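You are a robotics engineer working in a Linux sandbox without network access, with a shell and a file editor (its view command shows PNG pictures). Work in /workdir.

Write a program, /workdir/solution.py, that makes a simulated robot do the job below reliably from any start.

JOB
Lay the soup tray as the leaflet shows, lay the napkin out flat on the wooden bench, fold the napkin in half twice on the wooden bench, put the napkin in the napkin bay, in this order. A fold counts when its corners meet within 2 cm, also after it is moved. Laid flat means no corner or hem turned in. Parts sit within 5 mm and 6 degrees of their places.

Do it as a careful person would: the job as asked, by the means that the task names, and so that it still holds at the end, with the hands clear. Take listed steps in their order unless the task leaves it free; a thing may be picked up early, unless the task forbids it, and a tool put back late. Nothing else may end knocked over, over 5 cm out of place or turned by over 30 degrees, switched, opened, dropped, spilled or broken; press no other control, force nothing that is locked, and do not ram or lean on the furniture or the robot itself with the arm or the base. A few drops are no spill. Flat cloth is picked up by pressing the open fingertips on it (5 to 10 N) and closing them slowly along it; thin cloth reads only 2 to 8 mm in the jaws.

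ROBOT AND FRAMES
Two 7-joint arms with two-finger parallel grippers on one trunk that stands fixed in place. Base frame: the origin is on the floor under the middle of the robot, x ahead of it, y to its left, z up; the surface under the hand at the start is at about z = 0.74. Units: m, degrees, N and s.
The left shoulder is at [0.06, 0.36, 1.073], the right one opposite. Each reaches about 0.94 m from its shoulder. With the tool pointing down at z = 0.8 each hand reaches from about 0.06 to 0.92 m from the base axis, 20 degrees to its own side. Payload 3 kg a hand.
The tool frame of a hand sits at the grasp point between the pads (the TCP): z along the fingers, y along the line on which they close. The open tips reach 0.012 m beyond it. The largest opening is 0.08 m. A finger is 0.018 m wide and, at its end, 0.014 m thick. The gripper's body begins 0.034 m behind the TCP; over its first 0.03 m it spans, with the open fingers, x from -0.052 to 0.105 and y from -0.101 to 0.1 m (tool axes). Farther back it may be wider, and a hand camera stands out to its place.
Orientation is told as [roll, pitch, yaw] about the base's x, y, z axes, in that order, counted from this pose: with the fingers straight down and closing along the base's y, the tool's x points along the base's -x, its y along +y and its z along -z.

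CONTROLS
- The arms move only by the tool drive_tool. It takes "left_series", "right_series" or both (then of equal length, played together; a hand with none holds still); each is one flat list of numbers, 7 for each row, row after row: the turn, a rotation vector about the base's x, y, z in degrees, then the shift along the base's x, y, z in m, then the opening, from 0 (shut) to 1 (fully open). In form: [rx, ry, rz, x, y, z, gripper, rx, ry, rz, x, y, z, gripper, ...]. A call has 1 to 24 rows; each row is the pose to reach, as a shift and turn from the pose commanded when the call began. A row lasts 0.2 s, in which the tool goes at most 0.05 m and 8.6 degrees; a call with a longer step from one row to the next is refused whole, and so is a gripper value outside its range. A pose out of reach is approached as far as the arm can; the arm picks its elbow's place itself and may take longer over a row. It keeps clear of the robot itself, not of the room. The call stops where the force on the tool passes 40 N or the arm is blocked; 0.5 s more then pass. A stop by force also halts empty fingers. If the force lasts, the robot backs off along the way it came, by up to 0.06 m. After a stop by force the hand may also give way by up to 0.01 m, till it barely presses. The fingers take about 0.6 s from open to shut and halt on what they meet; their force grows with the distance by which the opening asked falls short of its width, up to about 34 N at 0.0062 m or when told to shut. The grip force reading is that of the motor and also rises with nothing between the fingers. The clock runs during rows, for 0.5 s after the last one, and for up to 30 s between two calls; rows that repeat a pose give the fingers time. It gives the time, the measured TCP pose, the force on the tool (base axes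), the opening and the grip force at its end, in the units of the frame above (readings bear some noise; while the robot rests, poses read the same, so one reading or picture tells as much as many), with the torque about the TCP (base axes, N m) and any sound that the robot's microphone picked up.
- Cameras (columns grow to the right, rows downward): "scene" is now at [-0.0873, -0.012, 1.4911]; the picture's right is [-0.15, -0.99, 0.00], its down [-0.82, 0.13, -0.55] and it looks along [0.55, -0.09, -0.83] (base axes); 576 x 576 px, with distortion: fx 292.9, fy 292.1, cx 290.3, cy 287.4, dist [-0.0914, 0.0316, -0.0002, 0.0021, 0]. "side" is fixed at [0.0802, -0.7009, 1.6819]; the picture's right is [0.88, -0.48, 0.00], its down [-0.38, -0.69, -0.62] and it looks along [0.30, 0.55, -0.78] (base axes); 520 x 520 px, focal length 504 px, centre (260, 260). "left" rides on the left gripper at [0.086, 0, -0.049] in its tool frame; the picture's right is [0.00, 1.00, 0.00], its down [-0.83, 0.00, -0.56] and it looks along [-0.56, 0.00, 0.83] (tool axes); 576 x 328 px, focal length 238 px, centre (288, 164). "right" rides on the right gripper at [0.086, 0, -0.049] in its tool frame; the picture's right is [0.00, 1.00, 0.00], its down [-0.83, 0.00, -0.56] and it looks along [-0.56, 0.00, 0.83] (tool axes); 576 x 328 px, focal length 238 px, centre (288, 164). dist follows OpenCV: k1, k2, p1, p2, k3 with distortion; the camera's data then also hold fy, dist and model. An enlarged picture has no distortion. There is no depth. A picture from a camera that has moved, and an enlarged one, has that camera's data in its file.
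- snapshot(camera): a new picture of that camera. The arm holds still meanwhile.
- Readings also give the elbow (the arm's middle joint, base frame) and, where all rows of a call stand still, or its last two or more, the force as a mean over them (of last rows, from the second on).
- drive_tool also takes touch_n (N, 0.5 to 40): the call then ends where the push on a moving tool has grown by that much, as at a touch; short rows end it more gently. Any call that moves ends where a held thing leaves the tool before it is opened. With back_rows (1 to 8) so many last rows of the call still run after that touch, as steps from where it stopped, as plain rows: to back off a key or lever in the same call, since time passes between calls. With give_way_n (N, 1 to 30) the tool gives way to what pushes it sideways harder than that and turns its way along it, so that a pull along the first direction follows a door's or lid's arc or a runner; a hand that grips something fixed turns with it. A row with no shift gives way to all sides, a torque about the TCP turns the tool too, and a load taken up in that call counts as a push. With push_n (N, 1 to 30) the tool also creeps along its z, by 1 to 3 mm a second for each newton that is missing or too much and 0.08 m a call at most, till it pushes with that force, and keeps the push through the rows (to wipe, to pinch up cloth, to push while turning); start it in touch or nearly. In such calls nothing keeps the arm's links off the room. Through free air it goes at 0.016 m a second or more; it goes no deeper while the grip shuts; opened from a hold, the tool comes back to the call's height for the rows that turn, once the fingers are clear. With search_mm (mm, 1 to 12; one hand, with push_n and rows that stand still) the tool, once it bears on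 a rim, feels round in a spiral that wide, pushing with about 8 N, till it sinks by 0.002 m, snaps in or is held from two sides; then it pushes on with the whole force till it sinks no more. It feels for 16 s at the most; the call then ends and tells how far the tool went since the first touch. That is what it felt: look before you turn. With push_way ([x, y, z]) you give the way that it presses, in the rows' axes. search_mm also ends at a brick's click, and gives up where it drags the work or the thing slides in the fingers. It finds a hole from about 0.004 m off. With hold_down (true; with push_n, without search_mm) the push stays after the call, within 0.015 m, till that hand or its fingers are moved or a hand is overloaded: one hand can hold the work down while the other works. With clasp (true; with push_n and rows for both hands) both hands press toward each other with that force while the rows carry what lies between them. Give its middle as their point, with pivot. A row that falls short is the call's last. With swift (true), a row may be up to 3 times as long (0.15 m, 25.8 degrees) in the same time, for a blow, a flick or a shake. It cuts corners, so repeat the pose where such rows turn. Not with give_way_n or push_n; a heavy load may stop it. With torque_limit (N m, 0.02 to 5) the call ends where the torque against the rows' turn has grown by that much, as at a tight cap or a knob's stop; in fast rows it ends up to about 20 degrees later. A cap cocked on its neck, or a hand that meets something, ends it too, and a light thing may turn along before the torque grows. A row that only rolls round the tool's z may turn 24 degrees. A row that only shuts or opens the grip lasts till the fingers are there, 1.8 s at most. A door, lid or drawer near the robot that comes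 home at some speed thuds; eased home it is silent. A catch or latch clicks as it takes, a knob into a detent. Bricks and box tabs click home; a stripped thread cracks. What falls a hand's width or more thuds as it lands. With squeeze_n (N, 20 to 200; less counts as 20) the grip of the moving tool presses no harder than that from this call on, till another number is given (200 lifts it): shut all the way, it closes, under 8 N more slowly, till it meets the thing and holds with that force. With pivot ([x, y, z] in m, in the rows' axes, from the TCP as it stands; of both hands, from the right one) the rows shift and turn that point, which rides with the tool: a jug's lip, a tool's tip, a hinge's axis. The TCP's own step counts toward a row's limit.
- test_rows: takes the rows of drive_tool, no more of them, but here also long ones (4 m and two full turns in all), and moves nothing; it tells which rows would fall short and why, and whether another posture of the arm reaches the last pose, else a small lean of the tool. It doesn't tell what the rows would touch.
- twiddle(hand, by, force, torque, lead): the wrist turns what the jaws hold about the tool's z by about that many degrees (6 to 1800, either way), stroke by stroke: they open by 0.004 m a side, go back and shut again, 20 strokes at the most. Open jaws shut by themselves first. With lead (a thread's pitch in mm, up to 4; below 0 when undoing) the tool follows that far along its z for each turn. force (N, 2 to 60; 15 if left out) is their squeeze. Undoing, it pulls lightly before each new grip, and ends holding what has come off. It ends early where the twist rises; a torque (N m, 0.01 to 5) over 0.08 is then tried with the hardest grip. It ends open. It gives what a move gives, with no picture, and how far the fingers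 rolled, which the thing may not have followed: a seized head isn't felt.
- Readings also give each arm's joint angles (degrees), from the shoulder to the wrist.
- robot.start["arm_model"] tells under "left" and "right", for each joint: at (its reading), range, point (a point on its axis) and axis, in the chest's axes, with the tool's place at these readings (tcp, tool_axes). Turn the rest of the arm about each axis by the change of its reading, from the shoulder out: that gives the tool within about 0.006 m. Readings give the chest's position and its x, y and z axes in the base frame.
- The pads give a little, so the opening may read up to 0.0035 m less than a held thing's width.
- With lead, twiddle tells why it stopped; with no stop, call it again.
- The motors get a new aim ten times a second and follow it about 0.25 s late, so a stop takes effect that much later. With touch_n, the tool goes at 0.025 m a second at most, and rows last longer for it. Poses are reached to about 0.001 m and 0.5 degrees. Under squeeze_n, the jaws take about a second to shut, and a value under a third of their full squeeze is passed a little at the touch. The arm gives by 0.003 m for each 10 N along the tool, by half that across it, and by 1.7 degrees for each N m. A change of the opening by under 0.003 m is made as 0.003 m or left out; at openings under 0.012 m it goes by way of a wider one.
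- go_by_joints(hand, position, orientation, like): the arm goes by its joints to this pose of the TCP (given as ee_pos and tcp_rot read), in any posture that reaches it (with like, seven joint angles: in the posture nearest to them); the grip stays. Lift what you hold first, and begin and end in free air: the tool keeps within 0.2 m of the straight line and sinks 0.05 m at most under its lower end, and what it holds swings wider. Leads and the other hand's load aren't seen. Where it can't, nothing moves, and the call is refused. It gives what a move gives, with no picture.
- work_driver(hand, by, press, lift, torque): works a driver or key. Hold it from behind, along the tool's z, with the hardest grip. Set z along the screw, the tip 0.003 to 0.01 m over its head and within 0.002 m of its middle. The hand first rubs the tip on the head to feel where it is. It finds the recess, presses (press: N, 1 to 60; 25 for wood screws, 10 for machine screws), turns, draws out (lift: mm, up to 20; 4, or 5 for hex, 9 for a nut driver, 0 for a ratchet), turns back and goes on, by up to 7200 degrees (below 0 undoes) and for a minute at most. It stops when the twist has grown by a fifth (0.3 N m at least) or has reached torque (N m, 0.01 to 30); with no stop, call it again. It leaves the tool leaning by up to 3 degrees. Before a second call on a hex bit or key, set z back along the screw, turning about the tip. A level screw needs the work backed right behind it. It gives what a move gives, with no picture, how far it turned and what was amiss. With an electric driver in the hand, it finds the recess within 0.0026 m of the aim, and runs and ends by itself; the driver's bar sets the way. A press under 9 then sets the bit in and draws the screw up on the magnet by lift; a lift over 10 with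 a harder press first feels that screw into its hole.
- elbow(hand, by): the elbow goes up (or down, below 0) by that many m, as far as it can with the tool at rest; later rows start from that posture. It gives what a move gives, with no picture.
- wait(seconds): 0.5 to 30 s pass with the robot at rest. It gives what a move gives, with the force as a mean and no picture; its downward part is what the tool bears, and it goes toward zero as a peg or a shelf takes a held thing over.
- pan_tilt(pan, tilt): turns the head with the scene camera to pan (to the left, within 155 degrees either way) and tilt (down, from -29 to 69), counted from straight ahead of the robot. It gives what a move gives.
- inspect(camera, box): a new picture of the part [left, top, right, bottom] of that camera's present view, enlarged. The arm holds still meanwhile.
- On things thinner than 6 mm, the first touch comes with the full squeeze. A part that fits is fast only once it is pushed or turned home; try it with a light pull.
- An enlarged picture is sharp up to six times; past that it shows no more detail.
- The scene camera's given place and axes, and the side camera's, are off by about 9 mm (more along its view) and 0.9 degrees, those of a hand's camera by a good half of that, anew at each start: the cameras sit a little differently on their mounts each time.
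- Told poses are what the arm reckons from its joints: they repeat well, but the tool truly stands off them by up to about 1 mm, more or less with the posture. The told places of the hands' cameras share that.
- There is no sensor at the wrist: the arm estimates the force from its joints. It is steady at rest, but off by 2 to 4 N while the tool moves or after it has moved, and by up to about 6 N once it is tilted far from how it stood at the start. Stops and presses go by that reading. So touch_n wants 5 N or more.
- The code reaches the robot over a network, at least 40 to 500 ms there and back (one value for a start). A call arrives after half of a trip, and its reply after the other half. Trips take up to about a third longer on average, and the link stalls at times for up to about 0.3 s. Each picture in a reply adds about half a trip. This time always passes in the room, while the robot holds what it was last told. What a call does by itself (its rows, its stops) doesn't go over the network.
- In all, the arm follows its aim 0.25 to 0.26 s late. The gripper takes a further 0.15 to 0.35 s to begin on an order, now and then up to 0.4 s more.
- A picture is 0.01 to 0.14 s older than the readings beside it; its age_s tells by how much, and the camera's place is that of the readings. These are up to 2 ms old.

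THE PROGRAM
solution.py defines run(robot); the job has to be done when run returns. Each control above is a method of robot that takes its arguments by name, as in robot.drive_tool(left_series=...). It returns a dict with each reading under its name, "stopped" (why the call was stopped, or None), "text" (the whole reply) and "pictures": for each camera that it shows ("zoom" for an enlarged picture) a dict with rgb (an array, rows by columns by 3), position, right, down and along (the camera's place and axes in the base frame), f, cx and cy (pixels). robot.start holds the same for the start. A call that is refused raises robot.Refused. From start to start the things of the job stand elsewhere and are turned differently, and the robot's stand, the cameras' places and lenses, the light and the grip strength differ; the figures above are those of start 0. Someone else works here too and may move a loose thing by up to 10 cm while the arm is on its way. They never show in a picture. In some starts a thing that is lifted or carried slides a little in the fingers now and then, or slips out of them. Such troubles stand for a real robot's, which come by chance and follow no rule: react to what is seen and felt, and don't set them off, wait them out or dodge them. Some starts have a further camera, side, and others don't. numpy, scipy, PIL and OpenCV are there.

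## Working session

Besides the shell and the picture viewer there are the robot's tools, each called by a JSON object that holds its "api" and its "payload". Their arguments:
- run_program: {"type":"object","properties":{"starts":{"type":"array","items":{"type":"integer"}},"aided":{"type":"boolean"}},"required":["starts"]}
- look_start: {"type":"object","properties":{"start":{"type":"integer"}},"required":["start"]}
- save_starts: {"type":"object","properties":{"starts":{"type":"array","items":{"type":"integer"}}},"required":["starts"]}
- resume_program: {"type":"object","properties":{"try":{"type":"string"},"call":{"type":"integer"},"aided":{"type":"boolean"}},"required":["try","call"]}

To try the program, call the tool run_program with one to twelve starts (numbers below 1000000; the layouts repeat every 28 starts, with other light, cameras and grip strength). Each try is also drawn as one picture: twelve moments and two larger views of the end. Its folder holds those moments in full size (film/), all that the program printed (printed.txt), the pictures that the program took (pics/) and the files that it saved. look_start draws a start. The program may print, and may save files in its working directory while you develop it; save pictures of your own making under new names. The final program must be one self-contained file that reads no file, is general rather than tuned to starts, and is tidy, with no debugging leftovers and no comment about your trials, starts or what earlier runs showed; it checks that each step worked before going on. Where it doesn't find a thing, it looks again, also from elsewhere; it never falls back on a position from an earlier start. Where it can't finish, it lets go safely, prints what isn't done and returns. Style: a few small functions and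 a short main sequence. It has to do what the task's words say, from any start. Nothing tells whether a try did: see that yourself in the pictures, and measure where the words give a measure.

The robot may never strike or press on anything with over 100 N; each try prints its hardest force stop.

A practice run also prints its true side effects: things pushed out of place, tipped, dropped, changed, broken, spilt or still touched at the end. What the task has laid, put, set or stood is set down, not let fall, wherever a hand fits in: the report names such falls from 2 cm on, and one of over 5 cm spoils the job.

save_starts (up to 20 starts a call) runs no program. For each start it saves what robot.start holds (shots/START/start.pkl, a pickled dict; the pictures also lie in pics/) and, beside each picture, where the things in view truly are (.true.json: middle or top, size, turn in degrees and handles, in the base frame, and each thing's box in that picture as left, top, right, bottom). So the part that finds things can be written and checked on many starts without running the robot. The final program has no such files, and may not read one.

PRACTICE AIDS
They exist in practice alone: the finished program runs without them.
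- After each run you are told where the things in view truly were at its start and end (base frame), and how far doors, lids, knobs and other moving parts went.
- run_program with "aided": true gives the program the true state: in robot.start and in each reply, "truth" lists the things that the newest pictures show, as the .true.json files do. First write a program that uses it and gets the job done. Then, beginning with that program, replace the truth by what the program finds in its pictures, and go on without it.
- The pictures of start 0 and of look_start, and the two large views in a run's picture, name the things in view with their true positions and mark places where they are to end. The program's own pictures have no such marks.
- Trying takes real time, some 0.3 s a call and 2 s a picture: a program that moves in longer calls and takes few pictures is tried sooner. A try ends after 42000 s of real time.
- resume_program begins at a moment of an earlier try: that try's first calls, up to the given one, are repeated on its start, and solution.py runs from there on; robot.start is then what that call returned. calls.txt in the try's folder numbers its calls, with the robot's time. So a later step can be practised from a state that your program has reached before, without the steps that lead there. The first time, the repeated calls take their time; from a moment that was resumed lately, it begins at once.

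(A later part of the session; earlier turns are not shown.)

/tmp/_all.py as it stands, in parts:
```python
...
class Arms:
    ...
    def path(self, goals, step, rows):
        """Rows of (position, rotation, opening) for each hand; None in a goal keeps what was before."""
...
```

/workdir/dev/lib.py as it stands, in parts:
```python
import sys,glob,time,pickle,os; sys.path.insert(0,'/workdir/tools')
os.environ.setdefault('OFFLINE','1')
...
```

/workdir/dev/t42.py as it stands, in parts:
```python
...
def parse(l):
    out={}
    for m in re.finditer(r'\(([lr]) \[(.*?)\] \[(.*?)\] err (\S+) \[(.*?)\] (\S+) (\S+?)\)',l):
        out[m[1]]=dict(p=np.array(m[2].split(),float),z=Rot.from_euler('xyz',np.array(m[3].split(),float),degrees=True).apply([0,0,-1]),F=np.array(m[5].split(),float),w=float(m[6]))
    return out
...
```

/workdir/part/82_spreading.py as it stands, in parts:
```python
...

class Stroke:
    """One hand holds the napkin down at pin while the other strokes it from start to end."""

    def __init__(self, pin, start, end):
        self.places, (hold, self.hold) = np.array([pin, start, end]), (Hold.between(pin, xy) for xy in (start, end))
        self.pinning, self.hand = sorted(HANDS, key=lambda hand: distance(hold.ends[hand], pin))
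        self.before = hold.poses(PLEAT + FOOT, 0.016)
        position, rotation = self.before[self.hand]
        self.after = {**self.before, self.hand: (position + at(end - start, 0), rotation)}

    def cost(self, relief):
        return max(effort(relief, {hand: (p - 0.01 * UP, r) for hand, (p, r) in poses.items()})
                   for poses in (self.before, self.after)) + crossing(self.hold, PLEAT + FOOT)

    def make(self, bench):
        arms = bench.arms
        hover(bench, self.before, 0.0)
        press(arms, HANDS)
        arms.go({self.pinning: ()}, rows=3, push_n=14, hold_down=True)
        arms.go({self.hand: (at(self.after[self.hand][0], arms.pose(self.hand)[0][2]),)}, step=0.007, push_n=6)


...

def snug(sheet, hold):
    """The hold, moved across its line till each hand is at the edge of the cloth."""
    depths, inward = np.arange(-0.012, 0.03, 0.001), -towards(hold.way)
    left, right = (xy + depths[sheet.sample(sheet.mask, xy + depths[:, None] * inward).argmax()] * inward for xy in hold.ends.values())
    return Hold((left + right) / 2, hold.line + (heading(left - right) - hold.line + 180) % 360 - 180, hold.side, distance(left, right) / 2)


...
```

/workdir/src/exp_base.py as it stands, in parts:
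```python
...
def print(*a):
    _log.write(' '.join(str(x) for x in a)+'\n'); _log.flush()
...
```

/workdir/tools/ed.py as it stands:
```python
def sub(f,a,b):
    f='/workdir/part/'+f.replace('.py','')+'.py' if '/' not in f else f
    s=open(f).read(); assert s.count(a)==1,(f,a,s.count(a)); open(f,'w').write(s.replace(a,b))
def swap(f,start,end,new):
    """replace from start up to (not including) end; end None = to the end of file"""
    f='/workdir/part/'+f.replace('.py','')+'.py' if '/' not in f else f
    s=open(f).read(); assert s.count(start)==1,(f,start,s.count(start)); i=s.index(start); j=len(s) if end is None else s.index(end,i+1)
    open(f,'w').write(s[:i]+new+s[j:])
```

View /workdir/view/a.png

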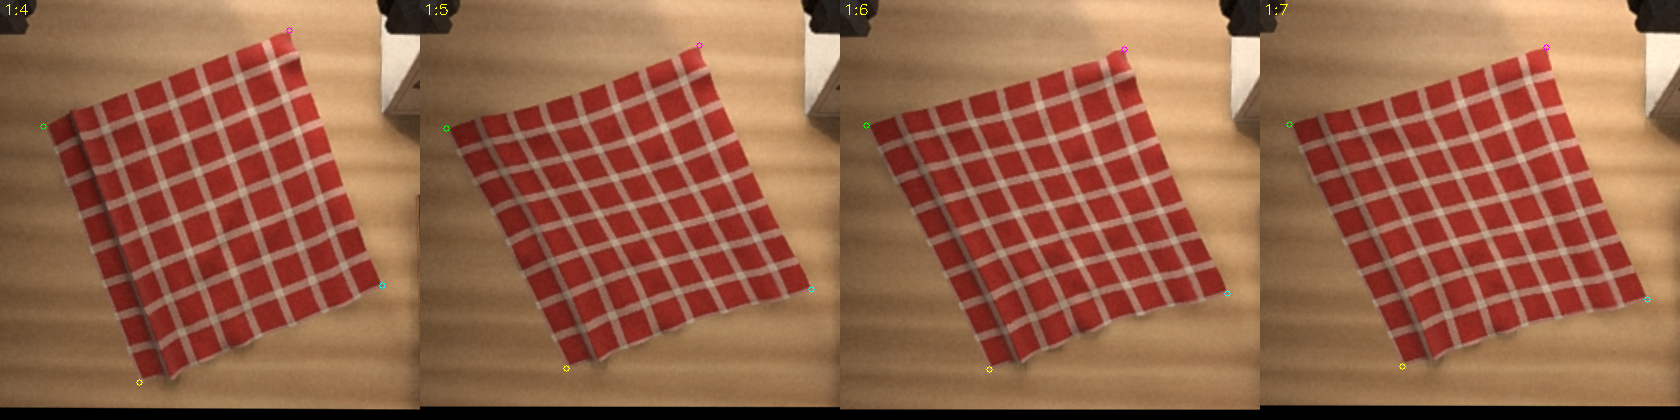

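```bash
cd /workdir
cp part/82_spreading.py src/old/82_with_stroke.py; python - <<'E'
import sys; sys.path.insert(0,'/workdir/tools')
from ed import *
swap('82_spreading','class Stroke:','def snug(','')
E
cat > dev/t45.py <<'E'
import sys,re,glob,numpy as np
def nap(l):
    m=re.search(r'NAP open (\S+) top (\S+) d (\[.*?\]) K (\[\[.*\]\])',l)
    return m and (float(m[1]),float(m[2]),np.array(eval(m[4]),float))
rows=[]
for r in sys.argv[1:]:
  for d in sorted(glob.glob('/workdir/runs/%s_start*'%r),key=lambda d:int(d.split('start')[-1])):
    L=open(d+'/log.txt').read().splitlines(); cur=None; prev=None; n=0
    for l in L:
        if l.startswith(' sheet'):
            s=nap(l)
            if cur and 'opened' in cur and s:
                cur['after']=s; cur['view']=re.search(r'v(\d+)',l)[1]; rows.append(cur); cur=None
            prev=s or prev
        elif l.startswith('ends'):
            m=re.search(r'\[(\S+) (\S+)\] (\S+) (\S+) ([\d.]+)\)',l)
            cur=m and dict(run=d.split('/')[-1].replace('_start',':'),mid=np.array([float(m[1]),float(m[2])]),line=float(m[3]),side=int(m[4]),half=float(m[5]),before=prev,go=[])
        elif l.startswith('lay ') and not cur: pass
        elif cur and l.startswith('taut'): t=l.split(); cur['taut']=(float(t[1]),float(t[2]),t[3]); cur['go']=[]
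        elif cur and l.startswith('  pinched'): cur['w']=l.split('(')[1].split(')')[0]; cur['pin']=nap(l)
        elif cur and l.startswith('  go'): cur['go'].append(l)
        elif cur and l.startswith('  opened'): cur['opened']=nap(l); cur['gos']=list(cur['go'])
        elif cur and l.startswith('  OFF'): cur['off']=l[6:]
        elif l.startswith(('TROUBLE','by one')): cur=None
def metrics(c,K):
    t=lambda a:np.array([np.cos(np.radians(a)),np.sin(np.radians(a))])
    way=t(c['line']+90*c['side']); ln=t(c['line'])
    o=np.argsort(-(K[:,:2]@way)); h=sorted(o[:2],key=lambda i:-K[i,:2]@ln); b=sorted(o[2:],key=lambda i:-K[i,:2]@ln)
    D=lambda i,j:int(np.linalg.norm(K[i]-K[j]))
    return h,(D(h[0],b[0]),D(h[1],b[1]),D(*h),D(*b))
if __name__=='__main__':
  for c in rows:
    if 'taut' in c and c['taut'][0]>0.128 and c['before'] and c['before'][0]>0.55:
        h,m=metrics(c,c['after'][2])
        print(c['run'],'v'+c['view'],'s%+d L%d'%(c['side'],c['line']),'k%d%d'%tuple(h),'%.2f>%.2f'%(c['before'][0],c['after'][0]),'sideL/R,hem,tail',*m,'span %d+%d%s'%(2000*c['taut'][0]+22,2000*c['taut'][1],c['taut'][2][0]),c.get('off','').replace('((','(').replace('))',')'),c.get('w'))
E
python dev/t45.py 083 089 | cut -c1-140
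```

```text
083:0 v83 s-1 L50 k30 0.85>0.97 sideL/R,hem,tail 295 296 304 278 span 294+17T ((7 3 0) (8 4 0)) 0.0022 0.0022
083:0 v89 s-1 L50 k30 0.95>0.98 sideL/R,hem,tail 293 299 306 295 span 301+12T ((7 4 0) (10 4 0)) 0.0022 0.0022
083:0 v114 s+1 L60 k10 0.92>0.96 sideL/R,hem,tail 290 282 294 293 span 294+22F ((-5 -13 0) (-9 0 0)) 0.0022 0.0022
083:1 v91 s-1 L60 k10 0.64>0.96 sideL/R,hem,tail 297 299 296 297 span 278+14T ((14 -3 0) (7 -8 1)) 0.0022 0.002
083:1 v94 s+1 L20 k23 0.96>0.93 sideL/R,hem,tail 271 271 297 304 span 296+15T ((-18 0 0) (-16 8 0)) 0.0022 0.0022
083:1 v97 s-1 L60 k10 0.93>0.96 sideL/R,hem,tail 298 302 296 297 span 304+4T ((14 1 1) (11 8 0)) 0.002 0.002
083:1 v100 s+1 L20 k23 0.96>0.93 sideL/R,hem,tail 270 274 298 307 span 297+9T ((-20 4 0) (-18 5 0)) 0.002 0.002
083:1 v103 s-1 L60 k10 0.93>0.99 sideL/R,hem,tail 298 300 298 299 span 305+4T ((12 0 0) (9 9 0)) 0.002 0.002
083:3 v71 s+1 L70 k32 0.79>0.98 sideL/R,hem,tail 301 297 300 298 span 280+8T ((13 5 2) (1 -10 7)) 0.002 0.002
083:3 v87 s+1 L70 k01 0.59>0.96 sideL/R,hem,tail 287 299 304 287 span 302+12F ((-2 6 0) (11 12 0)) 0.002 0.002
083:3 v90 s-1 L70 k32 0.96>0.93 sideL/R,hem,tail 288 265 302 299 span 285+15T ((0 5 0) (-38 3 1)) 0.002 0.002
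083:3 v93 s+1 L70 k01 0.93>0.98 sideL/R,hem,tail 291 296 303 301 span 298+16F ((13 0 0) (10 3 2)) 0.002 0.002
083:3 v112 s-1 L70 k32 0.73>0.98 sideL/R,hem,tail 294 297 303 286 span 285+13T ((0 11 0) (12 3 0)) 0.0088 0.002
083:3 v115 s+1 L70 k01 0.98>0.97 sideL/R,hem,tail 300 302 291 301 span 281+17T ((9 -3 0) (8 6 0)) 0.002 0.002
083:5 v86 s+1 L40 k01 0.96>0.98 sideL/R,hem,tail 298 295 289 293 span 291+11T ((8 7 0) (3 17 0)) 0.0019 0.0022
083:12 v85 s-1 L50 k01 0.61>0.91 sideL/R,hem,tail 253 275 286 277 span 279+10T ((13 8 0) (-17 8 0)) 0.0022 0.0022
083:12 v89 s-1 L50 k01 0.93>0.98 sideL/R,hem,tail 291 288 290 292 span 299+7T ((8 3 0) (-3 16 0)) 0.0022 0.0022
083:13 v134 s-1 L80 k12 0.93>0.88 sideL/R,hem,tail 270 271 265 279 span 283+0T ((-14 -12 0) (12 7 0)) 0.0033 0.0022
083:13 v135 s+1 L70 k03 0.88>0.91 sideL/R,hem,tail 294 246 276 277 span 297+15F ((9 0 0) (-19 33 2)) 0.0022 0.0019
083:15 v77 s-1 L60 k30 0.97>1.00 sideL/R,hem,tail 304 303 305 304 span 297+14T ((8 0 0) (8 4 0)) 0.002 0.002
083:15 v104 s-1 L60 k10 0.88>0.99 sideL/R,hem,tail 299 296 304 302 span 291+11T ((13 -1 0) (8 -6 0)) 0.0019 0.0021
083:20 v52 s-1 L50 k30 0.60>1.00 sideL/R,hem,tail 301 305 307 296 span 297+15F ((12 3 0) (9 5 0)) 0.0022 0.0022
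083:20 v72 s-1 L50 k10 0.78>0.98 sideL/R,hem,tail 299 288 303 304 span 302+5T ((7 0 0) (-5 1 0)) 0.0022 0.0022
083:20 v94 s-1 L50 k30 0.70>0.94 sideL/R,hem,tail 283 289 286 292 span 282+24T ((-5 -11 0) (0 1 0)) 0.0024 0.0024
083:20 v97 s+1 L50 k21 0.94>0.98 sideL/R,hem,tail 295 301 303 290 span 293+20F ((-8 2 0) (10 8 0)) 0.0022 0.0019
083:20 v108 s+1 L50 k21 0.95>0.93 sideL/R,hem,tail 258 300 304 287 span 295+13T ((-18 4 0) (9 9 0)) 0.0022 0.0019
083:20 v111 s-1 L50 k30 0.93>0.99 sideL/R,hem,tail 284 303 288 301 span 291+10T ((-3 -10 0) (12 3 0)) 0.0019 0.0022
083:21 v78 s-1 L70 k12 0.80>0.93 sideL/R,hem,tail 301 292 294 283 span 281+6T ((8 0 0) (14 -2 1)) 0.002 0.002
083:21 v81 s+1 L70 k03 0.93>0.86 sideL/R,hem,tail 271 270 281 303 span 283+15T ((-3 -4 0) (-14 1 0)) 0.0022 0.002
083:21 v84 s-1 L60 k12 0.86>0.93 sideL/R,hem,tail 300 296 296 287 span 300+3T ((13 0 0) (11 6 0)) 0.0022 0.0022
083:21 v87 s+1 L70 k03 0.93>0.86 sideL/R,hem,tail 270 278 289 303 span 286+13T ((3 -2 0) (-1 6 0)) 0.0022 0.0025
083:21 v90 s-1 L60 k12 0.86>0.96 sideL/R,hem,tail 300 294 305 295 span 301+0T ((14 4 1) (7 1 0)) 0.002 0.002
083:21 v93 s+1 L70 k03 0.96>0.89 sideL/R,hem,tail 270 280 291 305 span 293+20F ((4 -4 0) (0 10 0)) 0.002 0.002
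083:21 v96 s-1 L60 k12 0.89>0.97 sideL/R,hem,tail 302 290 300 298 span 303+0T ((15 1 0) (8 3 0)) 0.002 0.0022
083:21 v124 s-1 L70 k10 0.92>0.92 sideL/R,hem,tail 287 247 283 265 span 281+21T ((-4 -1 0) (2 20 0)) 0.0022 0.0022
083:22 v69 s-1 L60 k01 0.78>0.94 sideL/R,hem,tail 253 303 275 285 span 285+6T ((-16 -4 0) (13 9 0)) 0.003 0.0022
083:22 v73 s+1 L70 k32 0.95>0.93 sideL/R,hem,tail 264 289 289 299 span 280+15T ((-23 -4 0) (-4 -3 0)) 0.0089 0.0024
083:22 v76 s-1 L60 k01 0.93>0.97 sideL/R,hem,tail 282 302 302 299 span 292+2T ((-4 15 0) (9 4 3)) 0.0022 0.0021
083:22 v79 s+1 L70 k32 0.97>0.98 sideL/R,hem,tail 286 302 294 299 span 295+17F ((-5 -11 0) (8 2 0)) 0.0021 0.002
089:24 v104 s-1 L60 k23 0.94>0.95 sideL/R,hem,tail 300 294 289 291 span 294+11T ((8 2 0) (7 15 0)) 0.0021 0.0021
089:24 v111 s+1 L20 k10 0.95>0.95 sideL/R,hem,tail 299 267 302 298 span 292+10T ((9 2 0) (-16 1 0)) 0.0021 0.0021
089:24 v118 s-1 L60 k23 0.95>0.95 sideL/R,hem,tail 288 292 284 303 span 297+7T ((-12 -1 0) (3 18 0)) 0.0021 0.0021
089:24 v125 s+1 L20 k10 0.95>0.94 sideL/R,hem,tail 298 266 300 292 span 301+6T ((10 -1 0) (-17 2 0)) 0.0024 0.0021
089:24 v135 s-1 L60 k30 0.93>0.94 sideL/R,hem,tail 286 304 284 279 span 285+8T ((0 -3 0) (10 7 0)) 0.0021 0.0024
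089:24 v140 s+1 L20 k21 0.94>0.92 sideL/R,hem,tail 282 307 297 293 span 288+5T ((-5 6 0) (9 9 0)) 0.0027 0.0021
089:24 v141 s-1 L60 k30 0.92>0.94 sideL/R,hem,tail 280 305 301 302 span 291+10T ((-8 5 0) (7 1 0)) 0.0117 0.0021
089:24 v147 s-1 L60 k30 0.85>0.92 sideL/R,hem,tail 263 305 301 301 span 289+11T ((-14 6 0) (11 3 0)) 0.0063 0.0021
089:24 v148 s+1 L20 k21 0.92>0.94 sideL/R,hem,tail 279 305 304 299 span 290+10T ((-9 8 0) (13 0 1)) 0.0111 0.0021
089:25 v82 s-1 L80 k10 0.77>0.98 sideL/R,hem,tail 303 282 303 280 span 302+12F ((12 2 0) (12 14 0)) 0.0021 0.0022
089:25 v89 s-1 L80 k10 0.98>0.98 sideL/R,hem,tail 302 284 302 282 span 302+-2T ((9 2 0) (15 0 1)) 0.0021 0.0021
089:25 v96 s-1 L80 k10 0.98>0.98 sideL/R,hem,tail 304 283 302 282 span 303+-1T ((8 2 0) (14 3 0)) 0.0022 0.0021
089:25 v103 s-1 L80 k10 0.98>0.98 sideL/R,hem,tail 303 283 301 282 span 302+-1T ((12 1 0) (15 2 0)) 0.0022 0.0021
089:25 v110 s-1 L80 k10 0.98>0.98 sideL/R,hem,tail 304 281 302 281 span 301+0T ((14 1 0) (14 4 0)) 0.0021 0.0021
089:25 v117 s-1 L80 k10 0.98>0.99 sideL/R,hem,tail 305 284 303 282 span 302+-1T ((16 2 1) (14 0 0)) 0.0021 0.0021
089:25 v124 s-1 L80 k10 0.99>0.98 sideL/R,hem,tail 303 282 301 282 span 303+-2T ((10 2 0) (15 3 0)) 0.0021 0.0021
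089:25 v131 s-1 L80 k10 0.98>0.99 sideL/R,hem,tail 304 284 302 282 span 302+-2T ((15 3 1) (16 3 0)) 0.0022 0.0021
089:25 v138 s-1 L80 k10 0.99>0.99 sideL/R,hem,tail 304 283 302 282 span 303+-2T ((11 3 0) (14 2 0)) 0.0022 0.002
089:25 v145 s-1 L80 k10 0.99>0.98 sideL/R,hem,tail 304 284 301 282 span 303+-2T ((11 2 0) (16 2 0)) 0.0021 0.002
089:25 v152 s-1 L80 k10 0.98>0.99 sideL/R,hem,tail 303 283 303 282 span 301+-1T ((13 3 1) (10 0 0)) 0.0022 0.0021
089:25 v164 s+1 L70 k23 0.71>0.95 sideL/R,hem,tail 265 282 291 285 span 281+20T ((-15 16 0) (-6 21 1)) 0.0024 0.0022
089:26 v93 s-1 L60 k32 0.69>0.99 sideL/R,hem,tail 298 304 305 298 span 298+16F ((13 -1 0) (12 7 0)) 0.002 0.002
089:26 v122 s-1 L60 k01 0.84>0.98 sideL/R,hem,tail 299 299 302 294 span 287+27F ((9 -4 0) (12 7 0)) 0.002 0.002
089:27 v74 s+1 L50 k21 0.90>0.90 sideL/R,hem,tail 295 282 288 295 span 284+26F ((-6 5 0) (11 18 0)) 0.0023 0.0018
089:27 v75 s-1 L40 k30 0.90>0.85 sideL/R,hem,tail 299 241 296 291 span 278+15T ((6 -2 0) (-48 -14 4)) 0.0021 0.0023
089:27 v79 s-1 L40 k30 0.88>0.87 sideL/R,hem,tail 291 252 297 291 span 295+11T ((6 -1 0) (-35 0 6)) 0.0021 0.0021
089:27 v82 s+1 L50 k21 0.87>0.91 sideL/R,hem,tail 291 280 299 295 span 289+14T ((-6 0 0) (0 1 0)) 0.0023 0.0023
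089:27 v85 s-1 L40 k30 0.91>0.88 sideL/R,hem,tail 293 251 296 299 span 294+14T ((9 -1 0) (-42 1 10)) 0.0021 0.0025
089:27 v88 s+1 L50 k21 0.88>0.88 sideL/R,hem,tail 276 278 297 294 span 297+11T ((-3 0 0) (-1 2 0)) 0.0021 0.0023
089:27 v91 s-1 L40 k30 0.88>0.87 sideL/R,hem,tail 291 257 299 298 span 295+10T ((7 -1 0) (-32 -1 1)) 0.0021 0.0021
089:27 v94 s+1 L50 k21 0.87>0.91 sideL/R,hem,tail 292 282 302 297 span 297+11T ((-3 0 0) (-1 2 0)) 0.0021 0.0021
089:27 v97 s-1 L40 k30 0.91>0.88 sideL/R,hem,tail 297 254 298 303 span 296+11T ((10 -1 0) (-38 1 1)) 0.0021 0.0025
089:27 v100 s+1 L50 k21 0.88>0.88 sideL/R,hem,tail 277 278 296 297 span 300+8T ((-5 0 0) (-4 2 0)) 0.0021 0.0023
089:27 v103 s-1 L40 k30 0.88>0.88 sideL/R,hem,tail 288 255 301 297 span 296+12T ((4 0 0) (-30 1 4)) 0.0021 0.0021
089:27 v106 s+1 L50 k21 0.88>0.90 sideL/R,hem,tail 287 284 296 301 span 296+15F ((-7 3 0) (11 23 0)) 0.0021 0.0016
089:27 v109 s-1 L40 k30 0.90>0.87 sideL/R,hem,tail 298 248 294 298 span 299+8T ((12 -1 0) (-46 5 9)) 0.0021 0.0108
089:27 v112 s+1 L50 k21 0.87>0.90 sideL/R,hem,tail 283 276 302 294 span 297+10T ((-8 2 0) (-2 1 0)) 0.0021 0.0023
089:32 v90 s+1 L50 k12 0.81>0.94 sideL/R,hem,tail 302 281 297 285 span 291+17T ((11 -2 0) (8 6 0)) 0.0022 0.0022
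089:32 v108 s-1 L50 k03 0.92>0.94 sideL/R,hem,tail 266 270 284 302 span 282+15T ((-13 3 0) (-19 12 0)) 0.0022 0.0022
089:32 v115 s+1 L70 k12 0.94>0.98 sideL/R,hem,tail 299 281 303 290 span 303+11F ((10 -2 0) (8 5 0)) 0.002 0.002
089:32 v122 s+1 L70 k12 0.98>0.98 sideL/R,hem,tail 297 280 303 287 span 303+10F ((8 0 0) (7 6 0)) 0.0022 0.0022
089:32 v129 s-1 L50 k03 0.98>0.94 sideL/R,hem,tail 272 276 287 304 span 300+2T ((-1 4 0) (-15 11 0)) 0.002 0.002
089:32 v136 s+1 L70 k12 0.94>0.97 sideL/R,hem,tail 294 283 302 284 span 304+10F ((10 -4 0) (8 5 0)) 0.002 0.002
089:32 v143 s-1 L50 k03 0.97>0.91 sideL/R,hem,tail 266 277 279 304 span 296+5T ((-14 -11 0) (-17 10 0)) 0.002 0.002
089:32 v146 s+1 L70 k12 0.91>0.98 sideL/R,hem,tail 296 282 302 286 span 304+9F ((8 -3 0) (8 5 0)) 0.0022 0.0022
089:34 v69 s+1 L60 k21 0.97>0.98 sideL/R,hem,tail 300 298 293 299 span 292+11T ((-6 0 0) (9 12 0)) 0.0022 0.0022
089:34 v76 s-1 L60 k30 0.98>0.99 sideL/R,hem,tail 299 304 305 294 span 301+11T ((15 0 0) (13 5 0)) 0.0021 0.0021
089:34 v83 s+1 L60 k21 0.99>0.98 sideL/R,hem,tail 293 303 295 303 span 296+11T ((-4 3 0) (10 14 0)) 0.0021 0.0023
089:34 v90 s-1 L60 k30 0.98>1.00 sideL/R,hem,tail 300 304 306 295 span 305+5T ((6 2 0) (8 4 0)) 0.002 0.002
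089:38 v76 s+1 L40 k21 0.89>0.94 sideL/R,hem,tail 241 300 296 273 span 278+20T ((-25 10 0) (10 15 6)) 0.0022 0.0022
089:38 v81 s-1 L80 k30 0.94>0.84 sideL/R,hem,tail 196 301 289 298 span 295+11T ((-44 -14 0) (1 9 0)) 0.0022 0.0022
089:38 v89 s-1 L80 k30 0.94>0.91 sideL/R,hem,tail 285 300 273 299 span 291+14T ((-6 -15 0) (15 16 1)) 0.003 0.0022
089:38 v92 s+1 L70 k21 0.91>0.95 sideL/R,hem,tail 283 300 292 289 span 298+14F ((-5 -12 0) (9 1 0)) 0.0019 0.0019
089:38 v104 s-1 L80 k01 0.96>0.93 sideL/R,hem,tail 298 272 291 292 span 302+7T ((11 1 0) (-5 22 0)) 0.0022 0.0022
089:38 v107 s-1 L80 k01 0.93>0.94 sideL/R,hem,tail 298 264 302 292 span 292+2T ((15 0 0) (-8 -6 7)) 0.0022 0.0019
089:38 v114 s-1 L80 k01 0.94>0.87 sideL/R,hem,tail 265 269 286 292 span 300+3T ((-15 0 0) (-12 18 0)) 0.0022 0.0022
089:38 v117 s+1 L40 k32 0.87>0.98 sideL/R,hem,tail 296 290 288 301 span 291+12T ((1 -4 0) (2 8 0)) 0.0019 0.0022
089:38 v124 s-1 L80 k01 0.98>0.92 sideL/R,hem,tail 265 294 287 296 span 300+9T ((-14 3 0) (9 28 1)) 0.0022 0.0022
089:39 v82 s+1 L60 k23 0.91>0.95 sideL/R,hem,tail 253 285 285 257 span 280+28T ((8 3 0) (-2 28 0)) 0.002 0.0021
089:39 v90 s+1 L60 k23 0.91>0.95 sideL/R,hem,tail 241 291 274 265 span 291+13T ((-13 -15 0) (0 20 0)) 0.0019 0.0018
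089:39 v95 s-1 L80 k10 0.95>0.81 sideL/R,hem,tail 177 290 292 291 span 295+0T ((-62 0 0) (0 6 0)) 0.0023 0.002
089:39 v98 s+1 L60 k23 0.81>0.96 sideL/R,hem,tail 285 280 285 276 span 299+3T ((9 3 0) (-6 20 0)) 0.0019 0.0019
089:41 v96 s-1 L90 k23 0.86>0.92 sideL/R,hem,tail 290 273 297 290 span 285+23T ((-15 6 0) (7 21 0)) 0.002 0.0024
089:41 v108 s-1 L90 k03 0.85>0.80 sideL/R,hem,tail 300 196 272 295 span 285+14T ((12 0 0) (-43 28 5)) 0.0022 0.002
089:45 v70 s-1 L60 k01 0.97>0.89 sideL/R,hem,tail 297 231 276 299 span 295+15T ((-8 6 0) (-33 31 1)) 0.0022 0.0022
089:45 v73 s+1 L60 k32 0.89>0.99 sideL/R,hem,tail 301 286 307 278 span 297+16T ((-4 1 0) (-4 2 0)) 0.0022 0.0022
089:45 v95 s-1 L60 k23 0.94>0.90 sideL/R,hem,tail 209 304 301 274 span 289+14T ((-53 0 1) (7 4 0)) 0.0022 0.0022
089:45 v103 s-1 L60 k23 0.99>0.91 sideL/R,hem,tail 207 306 300 278 span 298+8T ((-57 1 1) (13 8 1)) 0.0022 0.0022
089:45 v104 s+1 L60 k10 0.91>0.99 sideL/R,hem,tail 267 302 278 301 span 279+8T ((-20 -4 0) (11 0 0)) 0.0022 0.0022
089:45 v125 s+1 L60 k23 0.75>0.95 sideL/R,hem,tail 269 280 291 259 span 290+25T ((7 0 0) (-3 15 0)) 0.0022 0.0022
089:46 v78 s-1 L60 k12 0.97>0.96 sideL/R,hem,tail 267 280 290 275 span 301+5T ((-10 -9 0) (11 4 0)) 0.0021 0.002
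089:46 v85 s-1 L60 k12 0.96>0.95 sideL/R,hem,tail 287 257 290 280 span 292+8T ((-2 -2 0) (-9 5 0)) 0.0021 0.0021
089:46 v97 s-1 L60 k12 0.94>0.93 sideL/R,hem,tail 289 243 289 286 span 298+6T ((0 -8 0) (-16 1 0)) 0.002 0.002
089:46 v105 s-1 L60 k12 0.93>0.93 sideL/R,hem,tail 287 241 292 285 span 291+10T ((-4 -8 0) (-9 -1 0)) 0.0019 0.0021
089:46 v113 s-1 L60 k12 0.93>0.93 sideL/R,hem,tail 295 242 302 289 span 297+9T ((6 2 0) (-10 2 0)) 0.002 0.0021
089:46 v120 s+1 L60 k03 0.93>0.87 sideL/R,hem,tail 266 225 277 299 span 296+16T ((-8 2 0) (-7 36 1)) 0.002 0.002
089:46 v123 s-1 L60 k12 0.87>0.93 sideL/R,hem,tail 295 234 302 281 span 299+7T ((9 2 0) (-24 2 7)) 0.002 0.002
089:49 v58 s-1 L70 k30 0.68>0.95 sideL/R,hem,tail 300 303 288 307 span 300+14F ((10 -8 0) (9 19 0)) 0.002 0.002
089:49 v65 s+1 L70 k21 0.95>0.95 sideL/R,hem,tail 272 295 296 299 span 301+13F ((-20 -1 0) (-4 1 0)) 0.002 0.002
089:49 v72 s-1 L70 k30 0.95>0.94 sideL/R,hem,tail 301 300 288 296 span 302+0T ((8 -3 0) (12 9 0)) 0.002 0.002
089:49 v79 s+1 L70 k21 0.94>0.94 sideL/R,hem,tail 273 302 299 295 span 293+18F ((-20 3 0) (10 8 0)) 0.002 0.002
089:49 v86 s-1 L70 k30 0.94>0.94 sideL/R,hem,tail 300 299 287 299 span 297+1T ((13 -1 0) (11 7 0)) 0.002 0.002
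089:49 v93 s+1 L70 k21 0.94>0.97 sideL/R,hem,tail 276 301 288 298 span 297+13T ((-9 -10 0) (11 10 0)) 0.002 0.002
089:49 v100 s-1 L70 k30 0.97>0.95 sideL/R,hem,tail 298 300 294 299 span 297+0T ((14 2 1) (13 6 0)) 0.002 0.002
089:49 v107 s+1 L70 k21 0.95>0.99 sideL/R,hem,tail 300 301 303 301 span 299+11T ((7 4 0) (10 9 0)) 0.002 0.002
089:49 v132 s-1 L70 k10 0.83>0.98 sideL/R,hem,tail 299 290 304 299 span 303+9T ((7 1 0) (-1 6 0)) 0.002 0.002
```

```bash
cd /workdir; cat > dev/t46.py <<'E'
import sys,re,glob,numpy as np
exec(open('/workdir/dev/t45.py').read().split('rows=[]')[0])
t=lambda a:np.array([np.cos(np.radians(a)),np.sin(np.radians(a))])
def hands(l):
    return {m[0]:np.array(m[1].split(),float)*1000 for m in re.findall(r'\(([lr]) \[(.*?)\]',l)}
out=[]
for r in sys.argv[1:]:
  for d in sorted(glob.glob('/workdir/runs/%s_start*'%r)):
    L=open(d+'/log.txt').read().splitlines(); H={}; cur=None
    for l in L:
        if l.startswith('  go'): H.update(hands(l))
        elif l.startswith('ends'):
            m=re.search(r'\[(\S+) (\S+)\] (\S+) (\S+) ([\d.]+)\)',l); cur=m and dict(side=int(m[4]),half=float(m[5]),corners=False)
        elif cur and l.startswith('  corners'): cur['corners']=True
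        elif cur and l.startswith(('  pinched','  hang','  opened')) and nap(l):
            K=nap(l)[2]; ln=H['l'][:2]-H['r'][:2]; ln/=np.linalg.norm(ln); way=cur['side']*np.array([-ln[1],ln[0]]); tag=l.split()[0]
            if tag=='pinched': cur['k']={h:np.linalg.norm(K-H[h],axis=1).argmin() for h in 'lr'}
            if 'k' not in cur: continue
            cur[tag]={h:(int((K[cur['k'][h],:2]-H[h][:2])@way),int((K[cur['k'][h],:2]-H[h][:2])@ln*(1 if h=='l' else -1)),int(K[cur['k'][h],2]-H[h][2]+12)) for h in 'lr'}
            if tag=='opened' and cur['corners'] and 'hang' in cur:
                for h in 'lr': out.append((cur['opened'][h][0],d.split('/')[-1].replace('_start',':'),h,cur['side'],int(cur['k'][h]),cur['pinched'][h],cur['hang'][h],cur['opened'][h]))
        elif l.startswith(('TROUBLE','by one','fold 1')): cur=None
out.sort()
for o in out[::1]: print(*o[1:])
E
python dev/t46.py 081 083 089 > /tmp/o.txt; wc -l /tmp/o.txt; awk 'NR%3==0' /tmp/o.txt | tr -d ',' | paste - - | column -t -s$'\t'
```

```text
244 /tmp/o.txtbash: column: command not found
```

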